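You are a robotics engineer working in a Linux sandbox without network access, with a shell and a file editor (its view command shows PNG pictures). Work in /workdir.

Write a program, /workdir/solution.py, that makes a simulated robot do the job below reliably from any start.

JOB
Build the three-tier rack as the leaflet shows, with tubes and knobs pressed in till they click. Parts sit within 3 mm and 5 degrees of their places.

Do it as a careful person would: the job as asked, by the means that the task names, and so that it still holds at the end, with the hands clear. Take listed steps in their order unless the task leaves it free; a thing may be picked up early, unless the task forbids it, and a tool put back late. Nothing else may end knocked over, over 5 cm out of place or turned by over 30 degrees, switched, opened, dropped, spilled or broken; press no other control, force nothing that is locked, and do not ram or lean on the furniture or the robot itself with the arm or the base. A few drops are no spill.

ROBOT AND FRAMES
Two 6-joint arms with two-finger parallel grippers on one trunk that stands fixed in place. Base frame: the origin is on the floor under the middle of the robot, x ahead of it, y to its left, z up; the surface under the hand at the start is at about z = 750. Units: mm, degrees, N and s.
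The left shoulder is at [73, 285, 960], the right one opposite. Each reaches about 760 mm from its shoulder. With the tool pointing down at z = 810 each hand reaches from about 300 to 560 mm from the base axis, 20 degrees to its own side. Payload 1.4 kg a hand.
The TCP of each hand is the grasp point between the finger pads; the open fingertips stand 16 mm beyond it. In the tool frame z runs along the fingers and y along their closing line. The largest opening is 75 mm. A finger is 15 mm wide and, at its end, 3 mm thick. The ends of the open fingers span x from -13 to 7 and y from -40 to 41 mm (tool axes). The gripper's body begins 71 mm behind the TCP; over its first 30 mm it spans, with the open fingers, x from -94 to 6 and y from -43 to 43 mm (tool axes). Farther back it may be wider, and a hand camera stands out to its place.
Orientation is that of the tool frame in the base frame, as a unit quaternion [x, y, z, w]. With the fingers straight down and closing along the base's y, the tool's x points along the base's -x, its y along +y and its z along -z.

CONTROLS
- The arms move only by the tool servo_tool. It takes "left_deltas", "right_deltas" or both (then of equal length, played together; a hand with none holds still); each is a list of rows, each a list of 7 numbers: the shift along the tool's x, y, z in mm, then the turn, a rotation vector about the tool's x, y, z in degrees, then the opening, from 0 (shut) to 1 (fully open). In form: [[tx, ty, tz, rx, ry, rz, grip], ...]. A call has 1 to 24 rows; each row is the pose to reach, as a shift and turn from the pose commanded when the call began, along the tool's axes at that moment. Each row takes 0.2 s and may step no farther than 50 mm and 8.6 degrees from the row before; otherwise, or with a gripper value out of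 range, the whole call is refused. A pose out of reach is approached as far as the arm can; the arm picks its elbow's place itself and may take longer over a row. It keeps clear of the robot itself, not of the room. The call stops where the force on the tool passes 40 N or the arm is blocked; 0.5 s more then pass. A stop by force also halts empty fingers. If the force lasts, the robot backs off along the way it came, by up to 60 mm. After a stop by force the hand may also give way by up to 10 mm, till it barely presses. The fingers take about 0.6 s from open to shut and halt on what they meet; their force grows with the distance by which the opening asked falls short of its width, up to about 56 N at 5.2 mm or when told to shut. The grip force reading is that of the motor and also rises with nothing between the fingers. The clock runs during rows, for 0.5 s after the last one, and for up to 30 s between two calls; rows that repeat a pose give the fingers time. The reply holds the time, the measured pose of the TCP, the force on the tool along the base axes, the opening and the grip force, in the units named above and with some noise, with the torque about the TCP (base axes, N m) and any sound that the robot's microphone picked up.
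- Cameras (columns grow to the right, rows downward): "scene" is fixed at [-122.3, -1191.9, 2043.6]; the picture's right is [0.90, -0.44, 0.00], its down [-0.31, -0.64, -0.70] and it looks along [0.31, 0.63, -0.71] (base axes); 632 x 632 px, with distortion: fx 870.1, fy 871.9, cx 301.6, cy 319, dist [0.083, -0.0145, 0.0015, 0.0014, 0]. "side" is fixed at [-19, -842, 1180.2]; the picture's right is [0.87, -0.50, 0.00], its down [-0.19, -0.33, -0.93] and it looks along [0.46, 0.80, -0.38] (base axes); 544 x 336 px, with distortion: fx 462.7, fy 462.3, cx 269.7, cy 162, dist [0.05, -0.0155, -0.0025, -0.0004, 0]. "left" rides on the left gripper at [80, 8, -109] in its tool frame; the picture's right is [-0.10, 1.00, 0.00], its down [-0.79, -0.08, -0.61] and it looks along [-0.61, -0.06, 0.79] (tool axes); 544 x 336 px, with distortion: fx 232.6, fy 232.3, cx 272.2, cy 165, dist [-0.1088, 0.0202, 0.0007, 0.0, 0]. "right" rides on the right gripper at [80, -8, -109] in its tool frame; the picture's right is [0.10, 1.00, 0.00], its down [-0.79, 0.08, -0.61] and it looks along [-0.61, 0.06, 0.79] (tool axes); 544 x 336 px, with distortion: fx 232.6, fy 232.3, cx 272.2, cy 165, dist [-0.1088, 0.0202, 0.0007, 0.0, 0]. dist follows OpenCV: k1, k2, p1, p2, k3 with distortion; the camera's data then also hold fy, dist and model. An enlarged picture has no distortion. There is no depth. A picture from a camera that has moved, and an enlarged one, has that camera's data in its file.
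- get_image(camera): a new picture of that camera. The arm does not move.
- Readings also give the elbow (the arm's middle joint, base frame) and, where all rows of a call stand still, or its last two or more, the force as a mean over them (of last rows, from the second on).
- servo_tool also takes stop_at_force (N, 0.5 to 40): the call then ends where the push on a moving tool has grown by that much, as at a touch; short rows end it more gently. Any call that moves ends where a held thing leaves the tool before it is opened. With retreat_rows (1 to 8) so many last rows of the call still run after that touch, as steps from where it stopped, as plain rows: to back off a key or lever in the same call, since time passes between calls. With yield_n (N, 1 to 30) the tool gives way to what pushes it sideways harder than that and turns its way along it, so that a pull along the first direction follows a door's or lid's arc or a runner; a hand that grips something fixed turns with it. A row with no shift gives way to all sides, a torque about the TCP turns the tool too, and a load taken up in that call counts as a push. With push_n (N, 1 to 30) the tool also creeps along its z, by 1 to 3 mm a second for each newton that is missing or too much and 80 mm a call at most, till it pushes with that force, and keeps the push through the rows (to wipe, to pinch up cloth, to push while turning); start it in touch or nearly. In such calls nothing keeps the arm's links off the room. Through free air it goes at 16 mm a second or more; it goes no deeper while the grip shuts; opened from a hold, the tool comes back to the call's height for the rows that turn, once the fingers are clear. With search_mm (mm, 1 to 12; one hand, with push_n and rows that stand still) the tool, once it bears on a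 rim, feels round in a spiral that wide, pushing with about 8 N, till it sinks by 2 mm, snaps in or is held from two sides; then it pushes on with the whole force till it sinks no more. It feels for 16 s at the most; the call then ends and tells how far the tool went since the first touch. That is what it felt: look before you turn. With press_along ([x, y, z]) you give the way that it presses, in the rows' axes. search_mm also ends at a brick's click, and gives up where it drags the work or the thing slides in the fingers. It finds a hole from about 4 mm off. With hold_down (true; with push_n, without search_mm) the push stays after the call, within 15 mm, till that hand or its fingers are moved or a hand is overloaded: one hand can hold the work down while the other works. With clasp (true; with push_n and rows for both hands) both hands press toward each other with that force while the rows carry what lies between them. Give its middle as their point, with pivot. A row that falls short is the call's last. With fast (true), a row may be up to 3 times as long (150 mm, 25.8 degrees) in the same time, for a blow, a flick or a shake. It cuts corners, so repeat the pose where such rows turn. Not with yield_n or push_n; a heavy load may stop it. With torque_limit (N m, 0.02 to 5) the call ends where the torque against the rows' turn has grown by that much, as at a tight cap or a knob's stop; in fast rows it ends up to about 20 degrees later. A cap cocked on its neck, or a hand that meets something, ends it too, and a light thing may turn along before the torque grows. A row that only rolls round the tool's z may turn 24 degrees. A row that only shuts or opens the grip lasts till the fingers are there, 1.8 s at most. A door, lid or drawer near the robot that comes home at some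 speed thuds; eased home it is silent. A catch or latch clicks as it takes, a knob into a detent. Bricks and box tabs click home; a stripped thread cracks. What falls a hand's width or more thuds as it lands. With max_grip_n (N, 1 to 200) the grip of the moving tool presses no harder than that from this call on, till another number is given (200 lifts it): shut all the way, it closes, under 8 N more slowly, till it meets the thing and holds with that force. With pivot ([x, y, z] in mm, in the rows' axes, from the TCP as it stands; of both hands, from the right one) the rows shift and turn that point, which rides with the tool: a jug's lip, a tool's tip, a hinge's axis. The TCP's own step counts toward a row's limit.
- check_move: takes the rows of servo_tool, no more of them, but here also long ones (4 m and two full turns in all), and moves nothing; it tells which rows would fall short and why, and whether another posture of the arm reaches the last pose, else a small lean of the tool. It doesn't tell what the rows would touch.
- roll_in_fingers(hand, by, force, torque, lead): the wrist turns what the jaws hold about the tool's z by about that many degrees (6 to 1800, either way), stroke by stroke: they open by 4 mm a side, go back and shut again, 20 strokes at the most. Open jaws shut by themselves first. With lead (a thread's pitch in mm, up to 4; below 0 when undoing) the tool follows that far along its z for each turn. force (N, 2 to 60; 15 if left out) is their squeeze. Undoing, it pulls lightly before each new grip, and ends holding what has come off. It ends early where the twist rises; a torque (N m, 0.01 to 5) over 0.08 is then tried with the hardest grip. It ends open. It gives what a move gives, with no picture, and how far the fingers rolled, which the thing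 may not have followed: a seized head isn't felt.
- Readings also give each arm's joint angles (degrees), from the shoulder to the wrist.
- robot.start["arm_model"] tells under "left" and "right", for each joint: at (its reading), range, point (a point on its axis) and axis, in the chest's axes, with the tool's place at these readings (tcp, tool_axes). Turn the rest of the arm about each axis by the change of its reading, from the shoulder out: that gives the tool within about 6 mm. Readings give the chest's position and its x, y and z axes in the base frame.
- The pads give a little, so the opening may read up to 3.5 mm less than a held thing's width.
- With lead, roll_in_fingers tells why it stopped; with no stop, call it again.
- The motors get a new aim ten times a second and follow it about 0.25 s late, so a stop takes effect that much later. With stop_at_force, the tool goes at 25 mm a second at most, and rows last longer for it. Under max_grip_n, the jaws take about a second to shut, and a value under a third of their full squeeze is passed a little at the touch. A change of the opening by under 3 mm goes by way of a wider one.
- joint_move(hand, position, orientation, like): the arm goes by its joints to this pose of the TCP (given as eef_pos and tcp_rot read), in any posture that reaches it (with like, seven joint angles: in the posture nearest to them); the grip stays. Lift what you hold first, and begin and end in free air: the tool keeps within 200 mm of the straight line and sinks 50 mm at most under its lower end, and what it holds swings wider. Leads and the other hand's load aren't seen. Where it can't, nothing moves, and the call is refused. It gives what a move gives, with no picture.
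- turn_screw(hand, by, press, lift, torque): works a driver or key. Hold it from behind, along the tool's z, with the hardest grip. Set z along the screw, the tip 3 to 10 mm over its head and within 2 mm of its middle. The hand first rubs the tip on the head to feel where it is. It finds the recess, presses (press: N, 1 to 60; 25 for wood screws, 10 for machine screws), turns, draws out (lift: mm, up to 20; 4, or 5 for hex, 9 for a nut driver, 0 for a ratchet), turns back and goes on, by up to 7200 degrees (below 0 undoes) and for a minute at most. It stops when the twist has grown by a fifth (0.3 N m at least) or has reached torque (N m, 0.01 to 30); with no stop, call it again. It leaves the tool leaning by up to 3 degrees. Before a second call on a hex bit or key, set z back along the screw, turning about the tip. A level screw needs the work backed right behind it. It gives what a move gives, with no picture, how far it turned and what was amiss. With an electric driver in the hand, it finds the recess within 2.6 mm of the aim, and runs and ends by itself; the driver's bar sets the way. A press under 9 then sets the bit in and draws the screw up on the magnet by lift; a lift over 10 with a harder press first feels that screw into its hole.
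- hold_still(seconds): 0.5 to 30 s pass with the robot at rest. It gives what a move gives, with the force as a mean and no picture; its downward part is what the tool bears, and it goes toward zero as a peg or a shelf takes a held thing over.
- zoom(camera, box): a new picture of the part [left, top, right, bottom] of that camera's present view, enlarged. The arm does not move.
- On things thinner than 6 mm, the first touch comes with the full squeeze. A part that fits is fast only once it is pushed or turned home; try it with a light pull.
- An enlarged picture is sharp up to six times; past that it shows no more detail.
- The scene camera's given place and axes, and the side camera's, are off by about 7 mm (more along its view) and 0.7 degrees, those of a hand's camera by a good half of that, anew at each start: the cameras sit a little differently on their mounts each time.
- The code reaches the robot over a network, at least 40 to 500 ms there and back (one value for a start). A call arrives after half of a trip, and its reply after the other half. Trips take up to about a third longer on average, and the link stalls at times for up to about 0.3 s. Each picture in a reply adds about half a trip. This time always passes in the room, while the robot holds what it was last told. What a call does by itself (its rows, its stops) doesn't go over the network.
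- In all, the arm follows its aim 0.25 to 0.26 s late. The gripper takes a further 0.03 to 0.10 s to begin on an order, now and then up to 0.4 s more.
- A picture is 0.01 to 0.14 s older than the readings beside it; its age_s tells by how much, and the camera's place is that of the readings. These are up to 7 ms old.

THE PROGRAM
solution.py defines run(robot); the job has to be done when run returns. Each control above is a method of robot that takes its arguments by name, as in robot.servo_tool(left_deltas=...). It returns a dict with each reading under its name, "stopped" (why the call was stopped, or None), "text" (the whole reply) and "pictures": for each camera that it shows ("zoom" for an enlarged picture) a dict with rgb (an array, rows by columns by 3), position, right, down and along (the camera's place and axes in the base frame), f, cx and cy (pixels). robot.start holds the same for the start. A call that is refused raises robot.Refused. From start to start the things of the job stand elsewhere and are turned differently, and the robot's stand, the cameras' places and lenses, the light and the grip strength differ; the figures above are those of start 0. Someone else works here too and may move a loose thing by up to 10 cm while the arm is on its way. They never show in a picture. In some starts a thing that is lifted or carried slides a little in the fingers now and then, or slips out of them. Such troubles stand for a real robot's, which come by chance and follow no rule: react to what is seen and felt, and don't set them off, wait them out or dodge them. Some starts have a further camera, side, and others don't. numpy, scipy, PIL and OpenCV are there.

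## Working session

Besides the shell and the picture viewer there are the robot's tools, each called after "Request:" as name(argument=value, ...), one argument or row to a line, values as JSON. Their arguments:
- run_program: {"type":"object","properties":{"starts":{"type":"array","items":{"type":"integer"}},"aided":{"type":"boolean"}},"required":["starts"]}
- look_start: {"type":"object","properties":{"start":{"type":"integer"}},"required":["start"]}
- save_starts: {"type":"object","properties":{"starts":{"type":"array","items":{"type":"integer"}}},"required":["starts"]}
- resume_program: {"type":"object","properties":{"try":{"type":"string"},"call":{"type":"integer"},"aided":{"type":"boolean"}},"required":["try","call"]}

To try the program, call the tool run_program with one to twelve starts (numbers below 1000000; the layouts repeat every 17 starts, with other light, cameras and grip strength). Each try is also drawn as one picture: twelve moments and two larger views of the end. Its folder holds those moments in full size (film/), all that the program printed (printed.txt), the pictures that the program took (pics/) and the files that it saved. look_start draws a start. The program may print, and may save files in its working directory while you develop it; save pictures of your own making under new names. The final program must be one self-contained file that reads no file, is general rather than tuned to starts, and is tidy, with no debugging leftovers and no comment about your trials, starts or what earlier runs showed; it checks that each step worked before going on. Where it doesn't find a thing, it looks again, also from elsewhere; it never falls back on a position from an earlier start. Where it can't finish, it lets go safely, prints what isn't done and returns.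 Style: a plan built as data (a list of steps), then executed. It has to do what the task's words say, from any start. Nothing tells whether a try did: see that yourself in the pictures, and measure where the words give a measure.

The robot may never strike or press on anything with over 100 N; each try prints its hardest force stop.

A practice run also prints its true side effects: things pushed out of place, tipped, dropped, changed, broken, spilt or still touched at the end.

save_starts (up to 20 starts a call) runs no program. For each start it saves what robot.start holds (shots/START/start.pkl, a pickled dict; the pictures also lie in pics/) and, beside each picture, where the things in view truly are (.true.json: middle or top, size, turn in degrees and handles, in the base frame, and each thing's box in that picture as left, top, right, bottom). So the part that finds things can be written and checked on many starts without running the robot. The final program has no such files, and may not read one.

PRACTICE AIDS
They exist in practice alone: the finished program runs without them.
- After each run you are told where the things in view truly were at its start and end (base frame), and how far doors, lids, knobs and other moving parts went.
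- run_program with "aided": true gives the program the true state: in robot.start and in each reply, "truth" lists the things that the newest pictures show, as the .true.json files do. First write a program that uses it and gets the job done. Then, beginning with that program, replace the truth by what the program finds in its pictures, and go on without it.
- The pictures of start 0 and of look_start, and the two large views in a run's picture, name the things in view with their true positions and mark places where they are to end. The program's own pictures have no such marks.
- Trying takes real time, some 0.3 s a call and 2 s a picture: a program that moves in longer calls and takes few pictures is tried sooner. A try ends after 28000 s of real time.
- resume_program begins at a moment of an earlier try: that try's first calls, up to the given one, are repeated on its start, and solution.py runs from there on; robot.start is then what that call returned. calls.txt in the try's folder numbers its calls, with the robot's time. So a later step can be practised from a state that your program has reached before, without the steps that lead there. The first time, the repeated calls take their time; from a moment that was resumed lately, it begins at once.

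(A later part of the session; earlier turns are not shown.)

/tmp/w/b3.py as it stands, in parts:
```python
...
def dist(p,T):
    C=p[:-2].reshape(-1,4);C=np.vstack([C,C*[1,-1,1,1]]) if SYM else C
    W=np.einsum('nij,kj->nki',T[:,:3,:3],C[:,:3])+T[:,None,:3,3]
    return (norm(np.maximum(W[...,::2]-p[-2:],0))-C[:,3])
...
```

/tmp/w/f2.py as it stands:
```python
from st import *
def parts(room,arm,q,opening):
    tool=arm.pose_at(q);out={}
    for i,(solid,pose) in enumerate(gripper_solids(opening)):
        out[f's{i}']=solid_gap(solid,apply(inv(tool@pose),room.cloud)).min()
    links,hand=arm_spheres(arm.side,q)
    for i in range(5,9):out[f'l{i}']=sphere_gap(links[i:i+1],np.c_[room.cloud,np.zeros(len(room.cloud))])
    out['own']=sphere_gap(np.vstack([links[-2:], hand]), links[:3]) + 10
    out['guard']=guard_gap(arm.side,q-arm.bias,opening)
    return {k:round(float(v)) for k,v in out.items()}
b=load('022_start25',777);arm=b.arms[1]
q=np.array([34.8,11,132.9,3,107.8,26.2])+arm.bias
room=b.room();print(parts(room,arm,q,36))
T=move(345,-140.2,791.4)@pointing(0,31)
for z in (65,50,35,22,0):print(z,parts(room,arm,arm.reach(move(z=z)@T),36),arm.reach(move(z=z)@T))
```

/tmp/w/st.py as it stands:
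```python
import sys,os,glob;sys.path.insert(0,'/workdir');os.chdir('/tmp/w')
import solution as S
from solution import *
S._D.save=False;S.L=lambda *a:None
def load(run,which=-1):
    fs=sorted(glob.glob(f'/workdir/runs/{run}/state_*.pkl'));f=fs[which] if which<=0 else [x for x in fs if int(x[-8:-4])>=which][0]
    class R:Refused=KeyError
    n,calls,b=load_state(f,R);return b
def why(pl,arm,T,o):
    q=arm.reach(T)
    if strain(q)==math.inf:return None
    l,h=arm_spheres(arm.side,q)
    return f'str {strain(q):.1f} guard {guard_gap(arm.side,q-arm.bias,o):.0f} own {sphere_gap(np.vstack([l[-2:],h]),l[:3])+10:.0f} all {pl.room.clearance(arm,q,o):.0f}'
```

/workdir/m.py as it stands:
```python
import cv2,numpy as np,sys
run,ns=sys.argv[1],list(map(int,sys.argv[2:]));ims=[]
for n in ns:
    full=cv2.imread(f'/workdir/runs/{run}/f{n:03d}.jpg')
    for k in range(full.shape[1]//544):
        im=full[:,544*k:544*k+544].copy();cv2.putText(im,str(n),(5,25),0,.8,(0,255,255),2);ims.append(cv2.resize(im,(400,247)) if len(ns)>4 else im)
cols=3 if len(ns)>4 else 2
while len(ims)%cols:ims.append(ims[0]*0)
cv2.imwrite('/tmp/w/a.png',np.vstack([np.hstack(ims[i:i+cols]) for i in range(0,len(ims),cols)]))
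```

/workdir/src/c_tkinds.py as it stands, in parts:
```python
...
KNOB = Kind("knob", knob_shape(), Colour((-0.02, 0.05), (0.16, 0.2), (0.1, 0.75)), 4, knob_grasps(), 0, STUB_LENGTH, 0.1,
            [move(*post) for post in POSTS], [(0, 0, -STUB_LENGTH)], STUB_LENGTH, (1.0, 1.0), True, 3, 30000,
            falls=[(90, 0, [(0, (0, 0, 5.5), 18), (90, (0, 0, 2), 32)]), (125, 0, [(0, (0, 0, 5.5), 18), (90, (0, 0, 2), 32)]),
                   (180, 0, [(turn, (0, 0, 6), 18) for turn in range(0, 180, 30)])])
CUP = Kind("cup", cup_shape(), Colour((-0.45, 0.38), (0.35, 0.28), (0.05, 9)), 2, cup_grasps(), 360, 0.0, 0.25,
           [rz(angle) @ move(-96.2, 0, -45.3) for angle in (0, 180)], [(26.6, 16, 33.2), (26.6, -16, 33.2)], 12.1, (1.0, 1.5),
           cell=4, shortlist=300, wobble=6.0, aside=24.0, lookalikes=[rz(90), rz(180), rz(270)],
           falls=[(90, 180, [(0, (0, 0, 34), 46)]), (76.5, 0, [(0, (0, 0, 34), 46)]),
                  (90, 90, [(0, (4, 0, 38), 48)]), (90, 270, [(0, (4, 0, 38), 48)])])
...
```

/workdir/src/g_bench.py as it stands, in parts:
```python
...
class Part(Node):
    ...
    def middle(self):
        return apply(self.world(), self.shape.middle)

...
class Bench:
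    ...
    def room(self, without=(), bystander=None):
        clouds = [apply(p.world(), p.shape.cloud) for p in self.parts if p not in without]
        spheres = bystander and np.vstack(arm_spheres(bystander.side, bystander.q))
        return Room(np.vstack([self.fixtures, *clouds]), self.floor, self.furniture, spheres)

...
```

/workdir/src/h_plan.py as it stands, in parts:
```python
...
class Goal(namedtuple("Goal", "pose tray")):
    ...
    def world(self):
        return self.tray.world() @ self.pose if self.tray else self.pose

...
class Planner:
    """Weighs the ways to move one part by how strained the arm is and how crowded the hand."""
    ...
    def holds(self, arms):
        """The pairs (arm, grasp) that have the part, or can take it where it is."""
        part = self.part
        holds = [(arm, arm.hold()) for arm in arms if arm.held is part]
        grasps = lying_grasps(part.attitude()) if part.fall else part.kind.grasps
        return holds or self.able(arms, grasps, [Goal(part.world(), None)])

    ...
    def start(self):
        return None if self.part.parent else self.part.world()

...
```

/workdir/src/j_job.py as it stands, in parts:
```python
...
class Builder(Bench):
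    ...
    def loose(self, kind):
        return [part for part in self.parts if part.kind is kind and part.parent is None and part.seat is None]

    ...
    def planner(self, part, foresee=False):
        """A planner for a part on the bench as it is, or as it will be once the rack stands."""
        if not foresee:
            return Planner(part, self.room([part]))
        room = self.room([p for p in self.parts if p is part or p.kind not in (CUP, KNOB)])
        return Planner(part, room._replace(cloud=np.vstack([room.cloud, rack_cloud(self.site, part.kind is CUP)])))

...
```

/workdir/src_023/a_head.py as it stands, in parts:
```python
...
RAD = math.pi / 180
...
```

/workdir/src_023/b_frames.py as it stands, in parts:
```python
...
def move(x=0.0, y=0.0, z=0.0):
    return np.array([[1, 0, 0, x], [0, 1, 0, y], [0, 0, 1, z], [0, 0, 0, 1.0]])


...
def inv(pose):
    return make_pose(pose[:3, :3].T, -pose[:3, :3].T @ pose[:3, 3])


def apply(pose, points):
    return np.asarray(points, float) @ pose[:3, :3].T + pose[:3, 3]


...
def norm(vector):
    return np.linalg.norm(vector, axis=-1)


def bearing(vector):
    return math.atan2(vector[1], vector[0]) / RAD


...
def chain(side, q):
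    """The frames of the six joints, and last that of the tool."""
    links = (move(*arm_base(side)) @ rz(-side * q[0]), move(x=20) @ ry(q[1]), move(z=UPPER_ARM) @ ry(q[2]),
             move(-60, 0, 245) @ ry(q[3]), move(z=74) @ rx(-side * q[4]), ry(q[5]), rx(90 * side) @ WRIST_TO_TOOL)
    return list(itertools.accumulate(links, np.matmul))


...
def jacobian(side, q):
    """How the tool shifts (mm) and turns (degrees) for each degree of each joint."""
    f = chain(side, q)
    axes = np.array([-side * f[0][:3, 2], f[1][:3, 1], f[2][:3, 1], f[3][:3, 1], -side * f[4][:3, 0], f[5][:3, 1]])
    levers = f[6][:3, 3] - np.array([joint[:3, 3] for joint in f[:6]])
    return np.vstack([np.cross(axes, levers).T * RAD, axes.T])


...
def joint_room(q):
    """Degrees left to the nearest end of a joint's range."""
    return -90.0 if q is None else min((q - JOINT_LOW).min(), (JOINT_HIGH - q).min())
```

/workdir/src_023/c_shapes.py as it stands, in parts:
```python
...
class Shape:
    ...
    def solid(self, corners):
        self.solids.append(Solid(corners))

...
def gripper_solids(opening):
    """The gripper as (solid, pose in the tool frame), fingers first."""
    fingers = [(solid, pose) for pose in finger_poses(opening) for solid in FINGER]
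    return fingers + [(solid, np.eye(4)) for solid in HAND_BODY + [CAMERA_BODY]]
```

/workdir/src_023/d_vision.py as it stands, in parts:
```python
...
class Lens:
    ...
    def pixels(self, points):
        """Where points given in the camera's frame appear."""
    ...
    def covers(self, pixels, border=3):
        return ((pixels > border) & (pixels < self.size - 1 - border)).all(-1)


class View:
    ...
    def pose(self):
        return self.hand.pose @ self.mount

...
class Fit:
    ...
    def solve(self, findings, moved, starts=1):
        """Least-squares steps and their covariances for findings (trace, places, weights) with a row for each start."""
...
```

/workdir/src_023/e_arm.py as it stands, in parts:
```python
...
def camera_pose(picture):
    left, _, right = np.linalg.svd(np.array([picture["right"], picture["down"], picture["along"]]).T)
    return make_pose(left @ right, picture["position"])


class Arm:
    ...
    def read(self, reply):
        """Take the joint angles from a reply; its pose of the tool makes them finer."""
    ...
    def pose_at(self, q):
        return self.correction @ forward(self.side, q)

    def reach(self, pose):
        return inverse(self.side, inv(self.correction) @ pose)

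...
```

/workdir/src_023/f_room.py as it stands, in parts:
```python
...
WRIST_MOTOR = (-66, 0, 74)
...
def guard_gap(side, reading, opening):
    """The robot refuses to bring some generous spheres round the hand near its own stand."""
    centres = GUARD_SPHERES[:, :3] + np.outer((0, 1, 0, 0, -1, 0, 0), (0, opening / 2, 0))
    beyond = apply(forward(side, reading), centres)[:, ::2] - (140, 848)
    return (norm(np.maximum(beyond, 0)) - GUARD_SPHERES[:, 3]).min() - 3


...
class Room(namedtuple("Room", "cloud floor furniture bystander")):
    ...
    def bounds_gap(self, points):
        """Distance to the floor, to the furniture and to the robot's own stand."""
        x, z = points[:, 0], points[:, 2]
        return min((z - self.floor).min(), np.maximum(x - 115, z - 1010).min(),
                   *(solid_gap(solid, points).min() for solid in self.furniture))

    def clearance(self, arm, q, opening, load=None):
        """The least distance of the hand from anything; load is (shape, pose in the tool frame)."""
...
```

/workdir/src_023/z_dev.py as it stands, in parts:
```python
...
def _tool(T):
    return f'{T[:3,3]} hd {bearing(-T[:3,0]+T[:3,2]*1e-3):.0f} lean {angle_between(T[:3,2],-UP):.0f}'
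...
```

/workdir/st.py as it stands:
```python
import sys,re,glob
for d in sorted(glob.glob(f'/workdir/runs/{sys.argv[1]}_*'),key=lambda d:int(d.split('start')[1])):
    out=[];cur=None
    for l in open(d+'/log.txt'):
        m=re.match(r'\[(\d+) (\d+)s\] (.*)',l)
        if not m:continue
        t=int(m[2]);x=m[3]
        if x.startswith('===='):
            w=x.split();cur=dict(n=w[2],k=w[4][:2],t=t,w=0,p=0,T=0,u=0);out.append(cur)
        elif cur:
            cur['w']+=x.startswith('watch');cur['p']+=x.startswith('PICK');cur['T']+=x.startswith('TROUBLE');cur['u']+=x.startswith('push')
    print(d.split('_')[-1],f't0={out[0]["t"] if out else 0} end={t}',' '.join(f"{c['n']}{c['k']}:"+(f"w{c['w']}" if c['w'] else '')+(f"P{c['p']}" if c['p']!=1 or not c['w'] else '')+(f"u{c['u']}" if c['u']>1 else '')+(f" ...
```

```bash
cd /tmp/w; cat > fr4.py <<'E'
from st import *
rng=np.random.default_rng(0)
def lag(q,true=False):
    f=chain(-1,q);a=norm(f[3][:2,3]-f[1][:2,3])
    return np.array([.29,.19+.67*a/400,.57,.49,.42,.36])
def trial(q0,policy,tol):
    J=jacobian(-1,q0);Ji=np.linalg.inv(J);d=lag(q0)*rng.normal(1,.1,6);bias=rng.normal(0,.06,6);W=np.array([1,1,1,2,2,2])
    dq=Ji@np.r_[0,0,-22,0,0,0];q=-dq+rng.normal(0,.1,6);way=np.where(abs(dq)>.12,np.sign(dq),rng.choice([-1,1],6))
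    def send(cs,q):
        for i,c in enumerate(cs):
            t=c+bias+Ji@(rng.normal(size=6)*[1,1,1,.25,.25,.25])*(1 if i==len(cs)-1 else .7);q=np.clip(q,t-d,t+d)
        return q
    L=np.array([.27,.7,.4,.5,.43,.33]) if policy=='old' else lag(q0)*policy[0]
    q=send([-dq*s+L*way for s in(.88,.68,.48,.28,.1,0)],q);first=norm((J@q)[:3]);trim=np.zeros(6);n=0;worst=first;c=L*way
    if policy=='old':
        for n in range(4):
            if norm((J@q)[:3])<tol or n==3:break
            e=-q;off=abs(e)>.1;same=np.sign(e)==way;trim=trim+off*np.where(same,1,.3)*e;way=np.where(off,np.sign(e),way);c=L*way+trim;q=send([c]*2,q);worst=max(worst,norm((J@q)[:3]))
        q=send([c]*2,q)
    else:
        _,damp,thr,gain,rows=policy;lev=norm(J[:3].T)+60*RAD;extra=np.zeros(6);way=np.zeros(6)
        for n in range(9):
            if norm((J@q)[:3])<tol*(1+.12*n) or n==8:break
            m=-(J@q)*W;A=J*W[:,None];e=np.linalg.solve(A.T@A+damp*np.eye(6),A.T@m)
            off=abs(e)*lev>thr;new=np.sign(e)*off
            extra=np.where((new==way)&off,extra+gain*abs(e),0);way=new
            c=q+off*e+(L+extra)*way;q=send([c]*rows,q);worst=max(worst,norm((J@q)[:3]))
        q=send([q]*2,q)
    return first,norm((J@q)[:3]),n,worst
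for q0 in ([3.7,76,41.5,14,94,3.7],[2,67,49,24,92,5],[16,43,92,18,85,-4],[20,10,130,15,100,20]):
  q0=np.array(q0,float);print(q0)
  for pol in('old',(1,2,.7,.5,1),(.85,2,.7,.5,1),(.7,2,.7,.5,1),(.85,0,.7,.5,1),(.85,8,.7,.5,1),(.85,2,1.2,.5,1),(.85,2,.7,1,1),(.85,2,.7,.5,2)):
    R=np.array([trial(q0,pol,1.5) for _ in range(300)]);print('  ',pol,f'first {R[:,0].mean():.1f} final {R[:,1].mean():.2f} p95 {np.percentile(R[:,1],95):.1f} tries {R[:,2].mean():.1f} worst95 {np.percentile(R[:,3],95):.1f}')
E
python3 fr4.py
```

```text
[  3.7  76.   41.5  14.   94.    3.7]
   old first 3.6 final 4.46 p95 11.3 tries 2.4 worst95 12.8
   (1, 2, 0.7, 0.5, 1) first 6.4 final 4.17 p95 11.0 tries 3.3 worst95 14.5
   (0.85, 2, 0.7, 0.5, 1) first 4.5 final 3.60 p95 9.7 tries 2.8 worst95 13.6
   (0.7, 2, 0.7, 0.5, 1) first 3.6 final 3.85 p95 9.4 tries 3.0 worst95 12.3
   (0.85, 0, 0.7, 0.5, 1) first 4.5 final 4.12 p95 10.4 tries 3.1 worst95 12.3
   (0.85, 8, 0.7, 0.5, 1) first 4.3 final 4.09 p95 10.0 tries 2.8 worst95 13.5
   (0.85, 2, 1.2, 0.5, 1) first 4.5 final 3.99 p95 9.6 tries 3.2 worst95 13.1
   (0.85, 2, 0.7, 1, 1) first 4.2 final 3.82 p95 9.5 tries 3.1 worst95 13.5
   (0.85, 2, 0.7, 0.5, 2) first 4.5 final 4.38 p95 10.9 tries 3.7 worst95 16.2
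[  2.  67.  49.  24.  92.   5.]
   old first 3.4 final 4.27 p95 9.7 tries 2.4 worst95 11.1
   (1, 2, 0.7, 0.5, 1) first 5.0 final 2.95 p95 7.6 tries 2.9 worst95 12.3
   (0.85, 2, 0.7, 0.5, 1) first 3.8 final 3.46 p95 8.8 tries 2.4 worst95 9.9
   (0.7, 2, 0.7, 0.5, 1) first 3.1 final 2.99 p95 7.8 tries 2.6 worst95 11.2
   (0.85, 0, 0.7, 0.5, 1) first 3.8 final 2.96 p95 7.7 tries 2.5 worst95 10.7
   (0.85, 8, 0.7, 0.5, 1) first 3.9 final 3.00 p95 7.1 tries 2.4 worst95 10.6
   (0.85, 2, 1.2, 0.5, 1) first 3.5 final 3.06 p95 8.1 tries 2.7 worst95 10.6
   (0.85, 2, 0.7, 1, 1) first 4.0 final 3.03 p95 8.0 tries 2.6 worst95 10.4
   (0.85, 2, 0.7, 0.5, 2) first 3.8 final 3.22 p95 8.6 tries 3.1 worst95 14.4
[16. 43. 92. 18. 85. -4.]
   old first 2.8 final 2.74 p95 6.4 tries 2.2 worst95 6.9
   (1, 2, 0.7, 0.5, 1) first 3.2 final 1.55 p95 3.0 tries 1.9 worst95 6.2
   (0.85, 2, 0.7, 0.5, 1) first 2.5 final 1.42 p95 2.7 tries 1.7 worst95 5.7
   (0.7, 2, 0.7, 0.5, 1) first 2.7 final 1.57 p95 3.2 tries 1.9 worst95 4.9
   (0.85, 0, 0.7, 0.5, 1) first 2.6 final 1.53 p95 3.1 tries 1.8 worst95 5.7
   (0.85, 8, 0.7, 0.5, 1) first 2.5 final 1.48 p95 2.9 tries 1.7 worst95 5.8
   (0.85, 2, 1.2, 0.5, 1) first 2.6 final 1.58 p95 2.8 tries 2.0 worst95 5.7
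   (0.85, 2, 0.7, 1, 1) first 2.6 final 1.61 p95 3.2 tries 1.7 worst95 5.4
   (0.85, 2, 0.7, 0.5, 2) first 2.7 final 1.41 p95 2.7 tries 1.8 worst95 6.5
[  20.   10.  130.   15.  100.   20.]
   old first 2.3 final 3.01 p95 6.0 tries 1.9 worst95 5.8
   (1, 2, 0.7, 0.5, 1) first 2.4 final 1.36 p95 2.3 tries 1.4 worst95 4.5
   (0.85, 2, 0.7, 0.5, 1) first 2.1 final 1.34 p95 2.4 tries 1.3 worst95 4.1
   (0.7, 2, 0.7, 0.5, 1) first 2.2 final 1.40 p95 2.5 tries 1.4 worst95 4.4
   (0.85, 0, 0.7, 0.5, 1) first 2.2 final 1.35 p95 2.4 tries 1.3 worst95 4.3
   (0.85, 8, 0.7, 0.5, 1) first 2.2 final 1.40 p95 2.6 tries 1.2 worst95 4.2
   (0.85, 2, 1.2, 0.5, 1) first 2.2 final 1.42 p95 2.4 tries 1.6 worst95 4.5
   (0.85, 2, 0.7, 1, 1) first 2.2 final 1.37 p95 2.7 tries 1.6 worst95 4.5
   (0.85, 2, 0.7, 0.5, 2) first 2.2 final 1.25 p95 2.3 tries 1.3 worst95 5.1
```

```bash
cd /tmp/w; cat > l1.py <<'E'
from st import *
import pickle
b=load('024_start60',914);arm=b.arms[0];room=b.room();cl=room.cloud
f=open('/workdir/runs/024_start60/rec.pkl','rb')
for i in range(971):
    name,kw,d=pickle.load(f)
    if i>=916 and i<946 and 'left_eef_pos' in d and name=='servo_tool':
        q=np.delete(np.array(d['left_joint angles']),2)+arm.bias;F=chain(1,q)
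        loc=apply(inv(arm.footing@F[2]),cl);e,w=F[2][:3,3],F[3][:3,3]
        ax=np.array([-60,0,245.]);t=np.clip(loc@ax/(ax@ax),0,1);dist=norm(loc-t[:,None]*ax);k=dist.argmin()
        print(i,[k_[-9:] for k_ in d if 'leant' in k_],f'{dist[k]:.0f} t {t[k]:.2f} local',loc[k],'world',cl[k])
E
python3 l1.py
```

```text
916 [] 65 t 0.19 local [  5.  -62.6  50.3] world [  309.    98.  1036.]
917 [] 65 t 0.19 local [  4.9 -63.2  49.9] world [  309.    98.  1036.]
919 [] 59 t 0.28 local [  0.1 -56.5  72.7] world [  327.9    90.6  1021.5]
920 [] 60 t 0.28 local [ -2.7 -58.3  72.3] world [  327.9    90.6  1021.5]
921 [] 59 t 0.28 local [ -0.2 -56.5  73.9] world [  327.9    90.6  1021.5]
922 [] 61 t 0.29 local [  1.1 -58.3  74.7] world [  327.9    90.6  1021.5]
923 [] 60 t 0.28 local [ -4.6 -58.3  72.9] world [  327.9    90.6  1021.5]
924 ['up to 7 N'] 58 t 0.28 local [ -4.9 -56.5  72.5] world [  327.9    90.6  1021.5]
925 ['p to 10 N'] 60 t 0.28 local [ -4.7 -58.3  71.6] world [  327.9    90.6  1021.5]
926 ['up to 9 N'] 59 t 0.28 local [ -3.  -57.7  72.4] world [  327.9    90.6  1021.5]
927 [] 63 t 0.21 local [ -1.4 -61.6  54.8] world [  313.     95.7  1036. ]
928 [] 65 t 0.19 local [  5.  -63.2  50.8] world [  309.    98.  1036.]
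929 [] 65 t 0.19 local [  5.  -63.2  50.8] world [  309.    98.  1036.]
931 [] 63 t 0.28 local [  1.1 -60.6  72.6] world [  327.9    90.6  1021.5]
932 [] 61 t 0.27 local [ -2.1 -59.5  70.6] world [  327.9    90.6  1021.5]
933 [] 62 t 0.27 local [ -1.5 -60.6  70.1] world [  327.9    90.6  1021.5]
934 ['p to 13 N'] 62 t 0.27 local [ -3.4 -60.6  69.1] world [  327.9    90.6  1021.5]
935 ['p to 13 N'] 63 t 0.27 local [ -1.3 -60.6  69.8] world [  327.9    90.6  1021.5]
936 [] 66 t 0.18 local [  4.7 -64.2  48.8] world [  309.    98.  1036.]
937 [] 67 t 0.19 local [  5.7 -64.2  51.1] world [  309.    98.  1036.]
938 [] 67 t 0.19 local [  5.7 -64.2  51.1] world [  309.    98.  1036.]
940 [] 63 t 0.27 local [ -0.4 -61.2  70. ] world [  327.9    90.6  1021.5]
941 [] 61 t 0.27 local [ -2.5 -59.5  69.7] world [  327.9    90.6  1021.5]
942 [] 63 t 0.27 local [ -1.6 -61.2  69.7] world [  327.9    90.6  1021.5]
943 ['p to 17 N'] 63 t 0.27 local [ -3.8 -61.2  69. ] world [  327.9    90.6  1021.5]
944 ['p to 14 N'] 62 t 0.27 local [ -3.  -60.6  69.8] world [  327.9    90.6  1021.5]
945 ['up to 5 N'] 68 t 0.20 local [  7.8 -64.8  52.7] world [  309.    98.  1036.]
```

```bash
cd /tmp/w; cat > l2.py <<'E'
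from st import *
import pickle
np.set_printoptions(precision=2)
b=load('024_start60',914);arm=b.arms[0]
D=[d for d in pickle.load(open('fr.pkl','rb')) if d['run']=='024_start60' and d['side']==1 and d['i']>=919]
f=open('/workdir/runs/024_start60/rec.pkl','rb');lean={}
for i in range(971):
    name,kw,d=pickle.load(f);lean[i]=[k_[-7:] for k_ in d if 'leant' in k_]
for d in D:
    if lean[d['i']] or d['i']<926:
        F=chain(1,d['r']+arm.bias)
        print(d['i'],lean[d['i']],'lag',d['cs'][-1]-d['r'],'q',(d['r']+arm.bias).round(1)[:4],'motor',apply(F[3],WRIST_MOTOR).round(),'tool',F[6][:3,3].round())
print([(p.kind.name,p.middle().round()) for p in b.parts if p.kind in(CUP,KNOB)])
E
python3 l2.py | cut -c1-220; ls /workdir/runs/024_start60/film /workdir/runs/024_start60/pics | tail -22 | tr '\n' ' '
```

```text
919 [] lag [ 0.12  0.12  2.08 -1.77  0.41  0.29] q [ 29.9  69.8  43.6  40.2] motor [588.  -3. 972.] tool [537. -60. 793.]
920 [] lag [-0.17 -1.45  1.45 -1.37  0.24  0.28] q [ 29.6  69.8  46.   38.5] motor [ 587.    1.  961.] tool [535. -55. 782.]
921 [] lag [ 0.15 -1.72  1.11 -1.04 -0.43  0.12] q [ 29.8  69.5  45.3  39.3] motor [586.  -2. 966.] tool [534. -58. 788.]
922 [] lag [-0.13 -1.65  0.93 -0.97 -0.4  -0.13] q [ 29.5  69.2  45.5  38.1] motor [ 588.    1.  971.] tool [540. -58. 792.]
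923 [] lag [-0.18  1.14  0.4  -0.5  -0.38 -0.19] q [ 29.6  69.7  48.2  34.4] motor [ 586.    1.  956.] tool [540. -58. 777.]
924 [' to 7 N'] lag [ 0.11  2.4  -0.24  0.18  0.22  0.23] q [ 29.9  69.9  47.6  35.1] motor [585.  -2. 956.] tool [538. -60. 777.]
925 ['to 10 N'] lag [-0.16  3.47 -0.4   0.38 -0.49  0.12] q [ 29.6  70.   46.8  35.5] motor [ 587.    0.  958.] tool [541. -59. 779.]
926 [' to 9 N'] lag [-0.05  0.21  0.67 -0.44 -0.01  0.01] q [ 29.6  69.8  46.2  35.9] motor [588.  -0. 963.] tool [542. -60. 785.]
934 ['to 13 N'] lag [-0.13  2.61  1.54 -1.41  0.38 -0.13] q [ 29.1  70.8  43.3  38.3] motor [ 593.    3.  967.] tool [545. -58. 789.]
935 ['to 13 N'] lag [-0.01  0.23  0.99 -0.74  0.    0.02] q [ 29.1  70.6  42.4  39. ] motor [ 594.    3.  974.] tool [547. -59. 796.]
943 ['to 17 N'] lag [-0.07  2.26  1.4  -0.73 -0.34 -0.18] q [ 29.   70.8  43.8  37.3] motor [ 593.    4.  966.] tool [546. -59. 788.]
944 ['to 14 N'] lag [-0.1   0.25  0.04  0.21 -0.09 -0.05] q [ 29.1  70.5  43.7  37.1] motor [ 593.    3.  969.] tool [547. -60. 791.]
945 [' to 5 N'] lag [-0.15 -0.56 -1.59  0.95 -0.35 -0.08] q [ 28.8  68.1  38.1  46.4] motor [  594.     6.  1013.] tool [545. -56. 836.]
950 ['to 13 N'] lag [ 0.16  2.54  0.84 -0.76  0.14  0.21] q [ 29.6  70.6  43.8  37.8] motor [590.  -2. 967.] tool [542. -62. 789.]
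951 ['to 12 N'] lag [ 0.02  0.25 -0.06  0.2  -0.01  0.06] q [ 29.6  70.3  43.8  37.6] motor [590.  -1. 969.] tool [543. -62. 791.]
952 [' to 5 N'] lag [ 0.15 -1.35 -0.11  0.09  0.43  0.32] q [ 29.7  68.8  35.7  48.5] motor [ 591.   -2. 1016.] tool [540. -62. 839.]
956 [' to 4 N'] lag [-0.24  0.6   1.73 -1.31 -0.48 -0.19] q [ 29.   70.9  41.   42. ] motor [ 594.    3.  974.] tool [542. -56. 797.]
957 [' to 6 N'] lag [-0.15 -0.63  1.13 -0.96 -0.38  0.21] q [ 29.   70.7  43.   40.8] motor [ 593.    5.  966.] tool [539. -54. 790.]
958 [' to 5 N'] lag [ 0.15  0.78  0.24 -0.06 -0.26 -0.11] q [ 29.2  70.7  42.9  41. ] motor [ 592.    3.  966.] tool [537. -56. 790.]
960 ['to 15 N'] lag [-0.14  2.35  1.28 -1.01  0.23  0.37] q [ 29.   70.9  43.6  37.8] motor [ 594.    5.  965.] tool [546. -57. 787.]
961 ['to 15 N'] lag [-0.05  0.25  0.72 -0.59  0.01  0.  ] q [ 29.   70.7  42.9  38.4] motor [ 594.    4.  970.] tool [547. -58. 793.]
967 ['to 12 N'] lag [ 0.12  2.47  1.08 -0.57 -0.39  0.29] q [ 29.7  70.6  43.5  37.6] motor [590.  -2. 968.] tool [542. -64. 791.]
968 ['to 13 N'] lag [ 0.12  0.31 -0.34  0.26 -0.03 -0.01] q [ 29.5  70.3  43.9  37.4] motor [591.  -1. 970.] tool [544. -63. 792.]
969 [' to 5 N'] lag [ 0.13 -1.06  0.07  0.25 -0.39  0.06] q [ 29.7  68.7  35.1  48.2] motor [ 591.   -3. 1022.] tool [542. -65. 844.]
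[('cup', array([ 446.,  513.,  776.])), ('knob', array([  251.,    34.,  1025.])), ('knob', array([  307.,    89.,  1025.])), ('knob', array([ 427.,  -32., 1024.])), ('cup', array([ 455., -118.,  772.])), ('knob', array(
942_zoom.json 942_zoom.png 944_zoom.json 944_zoom.png 946_zoom.json 946_zoom.png 949_zoom.json 949_zoom.png 956_zoom.json 956_zoom.png 961_zoom.json 961_zoom.png 963_zoom.json 963_zoom.png 970_zoom.json 970_zoom.png 976_zoom.json 976_zoom.png 988_zoom.json 988_zoom.png 998_zoom.json 998_zoom.png 
```

```bash
cd /tmp/w; cat > l3.py <<'E'
from st import *
import pickle
ims=[]
for n in range(17):
    st=pickle.load(open(f'/workdir/shots/{n}/start.pkl','rb'));pic=st['pictures']['scene'];lens=Lens(pic);C=camera_pose(pic)
    for h,side in(('left',1),('right',-1)):
        F=chain(side,np.delete(np.array(st[h+'_joint angles']),2));u=lens.pixels(apply(inv(C),[F[2][:3,3],F[3][:3,3]]))
        if lens.covers(u,25).all():
            im=cv2.resize(pic['rgb'][...,::-1],None,fx=2,fy=2,interpolation=cv2.INTER_CUBIC);im=cv2.convertScaleAbs(im,alpha=1.4)
            def ln(P,col):cv2.polylines(im,[np.rint(lens.pixels(apply(inv(C)@F[2],P))*2).astype(np.int32)],False,col,1)
            for z in(0,70,150,245):
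                x=-60*z/245;ln([(x+a,b,z) for a,b in((-30,-60),(30,-60),(30,60),(-30,60),(-30,-60))],(0,0,255))
            ln([(0,0,0),(-60,0,245)],(0,255,0))
            c=np.clip((u.mean(0)*2).astype(int),300,1264-300);ims.append(cv2.resize(im[c[1]-300:c[1]+300,c[0]-300:c[0]+300],(420,420)));print(n,h)
ims=ims[:6]
while len(ims)%3:ims.append(ims[0]*0)
cv2.imwrite('a.png',np.vstack([np.hstack(ims[i:i+3]) for i in range(0,len(ims),3)]))
E
python3 l3.py
```

```text
0 left
0 right
5 right
```

View /tmp/w/a.png

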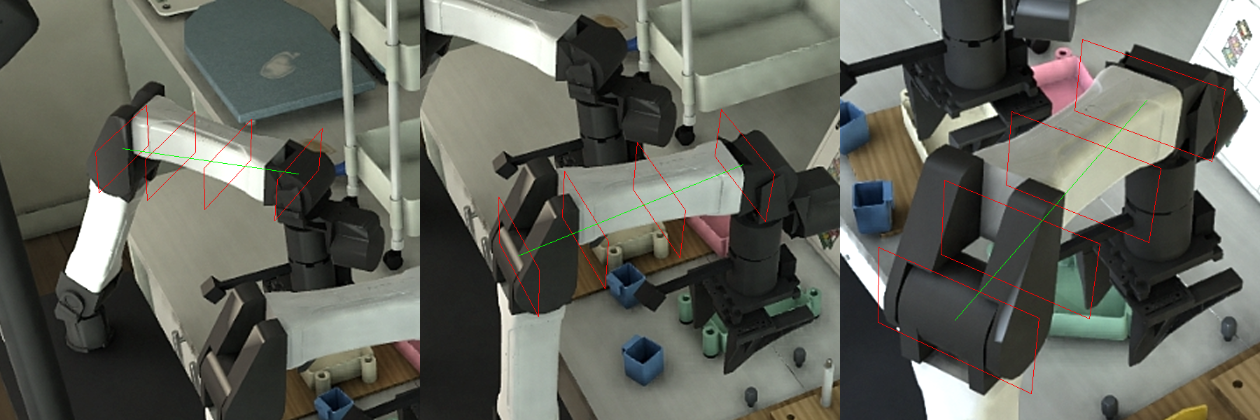

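```bash
cd /tmp/w; sed -n '750,790p' /workdir/runs/024_start63/log.txt | grep "fit" | cut -c1-110 | head -12; cat > m1.py <<'E'
from st import *
exec(open('f2.py').read().split('b=load')[0].split('\n',1)[1])
for call in(112,908):
  b=load('024_start63',call);k=[c for c in b.loose(CUP) if c.middle()[0]<250][0];pl=b.planner(k);print(call,k.middle(),k.pose[:3,2],bearing(k.pose[:3,0]))
  R=[]
  for arm in b.arms:
    for g in CUP.grasps:
        T=k.world()@g.pose;q=arm.reach(T)
        if joint_room(q)>-10:
            gs=[parts(pl.room,arm,arm.reach(move(z=z)@T),g.opening) for z in (0,22,65) if arm.reach(move(z=z)@T) is not None]
            m=min((v,kk) for d in gs for kk,v in d.items());R.append((m,arm.name,g.opening,S._tool(T),round(joint_room(q)),round(joint_room(arm.reach(move(z=65)@T))),q.round()))
  for r in sorted(R,key=lambda r:r[0],reverse=True)[:7]:print(r)
E
python3 m1.py | cut -c1-200
```

```text
[911 1155s]   fit435 r0 0.07s s1.0 cup 0.45[0.46/184] [220.9 -71.  766. ] col 0.55
[911 1155s]   fit436 r0 0.05s s1.0 cup 0.52[0.53/153] [220.9 -71.3 765.9] col 0.59
[911 1155s]   fit437 r0 0.05s s1.0 cup 0.45[0.46/133] [220.8 -71.5 765.3] col 0.49
[911 1155s]   fit438 r0 0.08s s2.5 cup 0.52[0.54/112] [208.9 -65.4 772.1] col 0.28
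[923 1178s]   fit466 r0 0.08s s1.8 cup 0.91[0.92/227] [ 205.4  456.7  754.6] col 0.78
[923 1178s]   fit467 r0 0.10s s2.7 cup 0.46[0.47/192] [ 196.9  456.3  766.2] col 0.75
[923 1178s]   fit468 r0 0.11s s1.8 cup 0.29[0.30/222] [ 200.   461.7  754. ] col 0.75
[923 1178s]   fit469 r0 0.09s s2.7 cup 0.37[0.38/191] [ 195.5  458.1  765.6] col 0.73
[926 1181s]   fit482 r0 0.08s s0.7 cup 0.47[0.49/173] [220.  -72.1 764.8] col 0.49
[926 1181s]   fit483 r0 0.07s s2.1 cup 0.02[0.02/29] [218.  -82.  770.2] col 0.69
[926 1181s]   fit484 r0 0.08s s2.5 cup 0.57[0.59/114] [205.  -70.  765.6] col 0.19
[926 1181s]   fit485 r0 0.07s s3.0 cup 0.49[0.51/111] [207.2 -65.6 769. ] col 0.20
112 [ 194.6  457.5  774.6] [-0.1 -0.2  1. ] -140.8408948796329
((0, 'guard'), 'left', 64, '[ 207.3  466.3  798.3] hd 40 lean 5', 24, 32, array([-45.,  13., 136.,  27.,  93.,  -6.]))
((-3, 'guard'), 'left', 64, '[ 206.3  465.5  798.1] hd 39 lean 15', 14, 22, array([-46.,   4., 146.,  16.,  92.,  -7.]))
((-9, 'guard'), 'left', 22, '[ 204.8  473.4  799.3] hd -48 lean 17', 7, 15, array([-30.,   4., 153.,  13., 103., -81.]))
((-11, 'guard'), 'left', 64, '[ 196.   457.1  795.2] hd 40 lean 5', 21, 28, array([-46.,  11., 139.,  26.,  93.,  -6.]))
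((-12, 'guard'), 'left', 64, '[ 205.2  464.6  797.7] hd 38 lean 24', 4, 13, array([-47.,  -3., 156.,   3.,  90.,  -8.]))
((-13, 's7'), 'left', 22, '[ 209.9  468.2  796.2] hd 145 lean 54', -4, -4, array([-20.,  18., 144.,  33., 143., 122.]))
((-13, 'guard'), 'left', 22, '[ 210.4  467.4  796.7] hd 142 lean 49', 5, 5, array([-24.,  12., 147.,  26., 138., 113.]))
908 [ 194.6  457.5  774.6] [-0.1 -0.2  1. ] -140.8408948796329
((-2, 'guard'), 'left', 64, '[ 207.3  466.3  798.3] hd 40 lean 5', 24, 31, array([-46.,  13., 136.,  28.,  93.,  -5.]))
((-6, 'guard'), 'left', 64, '[ 206.3  465.5  798.1] hd 39 lean 15', 14, 22, array([-46.,   4., 146.,  16.,  92.,  -7.]))
((-10, 'guard'), 'left', 22, '[ 209.9  468.2  796.2] hd 145 lean 54', -4, -4, array([-20.,  17., 144.,  33., 143., 122.]))
((-11, 'guard'), 'left', 22, '[ 204.8  473.4  799.3] hd -48 lean 17', 7, 15, array([-30.,   4., 153.,  14., 103., -81.]))
((-13, 'guard'), 'left', 64, '[ 196.   457.1  795.2] hd 40 lean 5', 20, 28, array([-46.,  11., 140.,  26.,  93.,  -6.]))
((-14, 'guard'), 'left', 22, '[ 210.4  467.4  796.7] hd 142 lean 49', 4, 4, array([-24.,  12., 147.,  27., 138., 114.]))
((-14, 'guard'), 'left', 64, '[ 205.2  464.6  797.7] hd 38 lean 24', 4, 13, array([-47.,  -4., 156.,   4.,  90.,  -8.]))
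```

```bash
cd /tmp/w; cat > m2.py <<'E'
from st import *
exec(open('f2.py').read().split('b=load')[0].split('\n',1)[1])
for call in(112,908,923,937,966):
  b=load('024_start63',call);ks=[c for c in b.loose(CUP) if c.middle()[0]<250]
  k=ks[0];pl=Planner(k,b.room([k]),-3);print(call,len(ks),k.middle(),k.pose[:3,2].round(2),round(bearing(k.pose[:3,0])))
  H=pl.holds(b.arms);R=[]
  for arm,g in H:
     T=k.world()@g.pose;q=arm.reach(T);tool=arm.pose_at(q)
     R.append((round(pl.room.clearance(arm,q,g.opening)),round(guard_gap(arm.side,q-arm.bias,g.opening)),round(pl.room.bounds_gap(apply(tool,np.vstack([apply(pose, solid.skin) for solid, pose in gripper_solids(g.opening)])))),g.opening,S._tool(T)))
  for r in sorted(R,reverse=True)[:3]:print('   ',r)
E
python3 m2.py | cut -c1-200
```

```text
112 1 [ 194.6  457.5  774.6] [-0.1 -0.2  1. ] -141
    (-9, -9, -6, 22, '[ 204.8  473.4  799.3] hd -48 lean 17')
    (-12, 0, -12, 64, '[ 207.3  466.3  798.3] hd 40 lean 5')
    (-17, -14, -17, 22, '[ 205.5  472.6  799.3] hd -51 lean 12')
908 1 [ 194.6  457.5  774.6] [-0.1 -0.2  1. ] -141
    (-11, -11, -6, 22, '[ 204.8  473.4  799.3] hd -48 lean 17')
    (-12, -2, -12, 64, '[ 207.3  466.3  798.3] hd 40 lean 5')
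    (-17, -16, -17, 22, '[ 205.5  472.6  799.3] hd -51 lean 12')
923 1 [ 196.4  454.   777. ] [-0.2 -0.   1. ] -141
    (-16, -16, 24, 22, '[ 209.6  467.6  798.3] hd 139 lean 43')
    (-19, -19, 19, 22, '[ 210.   466.9  799. ] hd 137 lean 37')
    (-20, -16, -20, 22, '[ 204.4  473.4  799.9] hd -51 lean 12')
937 1 [ 194.8  457.6  773.1] [-0.1 -0.2  1. ] -141
    (-9, -9, -7, 22, '[ 204.9  473.9  797.6] hd -49 lean 16')
    (-13, 0, -13, 64, '[ 207.3  466.8  796.7] hd 39 lean 4')
    (-14, -14, 21, 22, '[ 210.4  467.8  795.1] hd 141 lean 47')
966 1 [ 194.9  457.4  773.4] [-0.1 -0.2  1. ] -141
    (-9, -9, -7, 22, '[ 204.9  473.8  797.9] hd -49 lean 15')
    (-13, 0, -13, 64, '[ 207.4  466.7  797.1] hd 40 lean 4')
    (-14, -14, 21, 22, '[ 210.5  467.7  795.5] hd 141 lean 47')
```

```bash
cd /workdir; python3 m.py 024_start63 466 436; ls runs/024_start63/film
```

```text
00_0s.png
01_37s.png
02_75s.png
03_114s.png
04_202s.png
05_314s.png
06_489s.png
07_672s.png
08_876s.png
09_1034s.png
10_1209s.png
11_1373s.png
```

View /tmp/w/a.png

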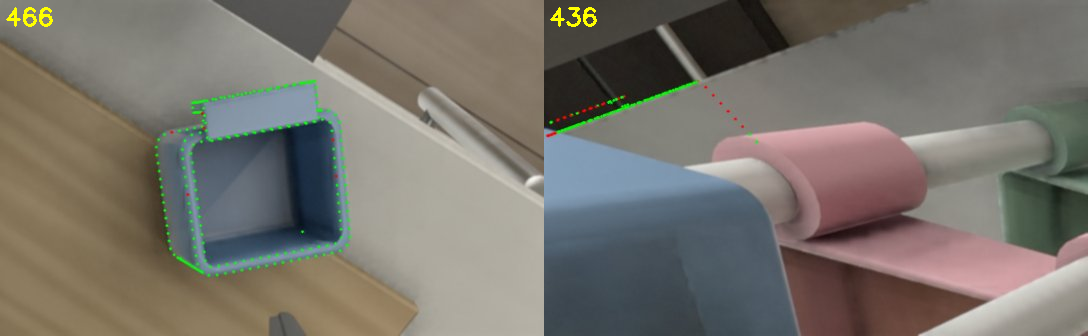

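```bash
cd /workdir; ls; wc -l src/*; cat build.sh; cat dev.cfg; ls /tmp/w | head -50
```

```text
__pycache__
an1.py
an2.py
an3.py
an4.py
armerr.pkl
b1.py
b2.py
b3.py
b4.py
b5.py
b6.py
bench.sh
build.sh
c1.py
c2.py
c3.py
c4.py
c5.py
c6.py
cal1.py
cal2.py
cal3.py
cal4.py
cases
cov1.py
cs.py
dev.cfg
dry.py
dry2.py
dryall.sh
dryref.pkl
e1.py
e2.py
e3.py
e4.py
e5.py
ed.py
fake.py
fu.py
geo.py
harvest.py
keys.py
kin.py
kin0.py
knobs.pkl
lint.py
log.txt
m.py
mk.sh
mont.py
pics
pk.py
q1.py
q2.py
rp.py
runs
s1.py
s2.py
s3.py
s4.py
s5.py
shapes0.py
shots
sights.pkl
solution.py
src
src_017
src_018
src_020
src_022
src_023
st.py
start0
t1.py
top.py
tr.py
v
x1.py
x2.py
x3.py
xlib.py
    28 src/a_head.py
   127 src/b_frames.py
   213 src/c_shapes.py
   151 src/c_tkinds.py
   398 src/d_vision.py
   289 src/e_arm.py
   138 src/f_room.py
   414 src/g_bench.py
   251 src/h_plan.py
   152 src/i_fitting.py
   288 src/j_job.py
   131 src/z_dev.py
  2580 total
#!/bin/bash
# build.sh [final]
cd /workdir
if [ "$1" = final ]; then cat src/[a-y]_*.py > solution.py; else cat src/*.py > solution.py; fi
python3 -m py_compile solution.py
stop=99
a.png
a.txt
a1.py
b.png
b.txt
b2.py
b3.py
b4.py
b5.py
blocked.py
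body.py
c.py
cal.py
cal2.py
cal3.py
cal4.py
calD.npy
calls.py
d1.py
d2.py
e.py
ex.py
f1.py
f2.py
f3.py
fr.pkl
fr1.py
fr2.py
fr3.py
fr4.py
g1.py
h1.py
h2.py
h3.py
k.py
k2.py
l1.py
l2.py
l3.py
log.txt
m1.py
m2.py
map.png
o.png
r1.py
rec.pkl
rr.py
s1.py
st.py
sync.py
```

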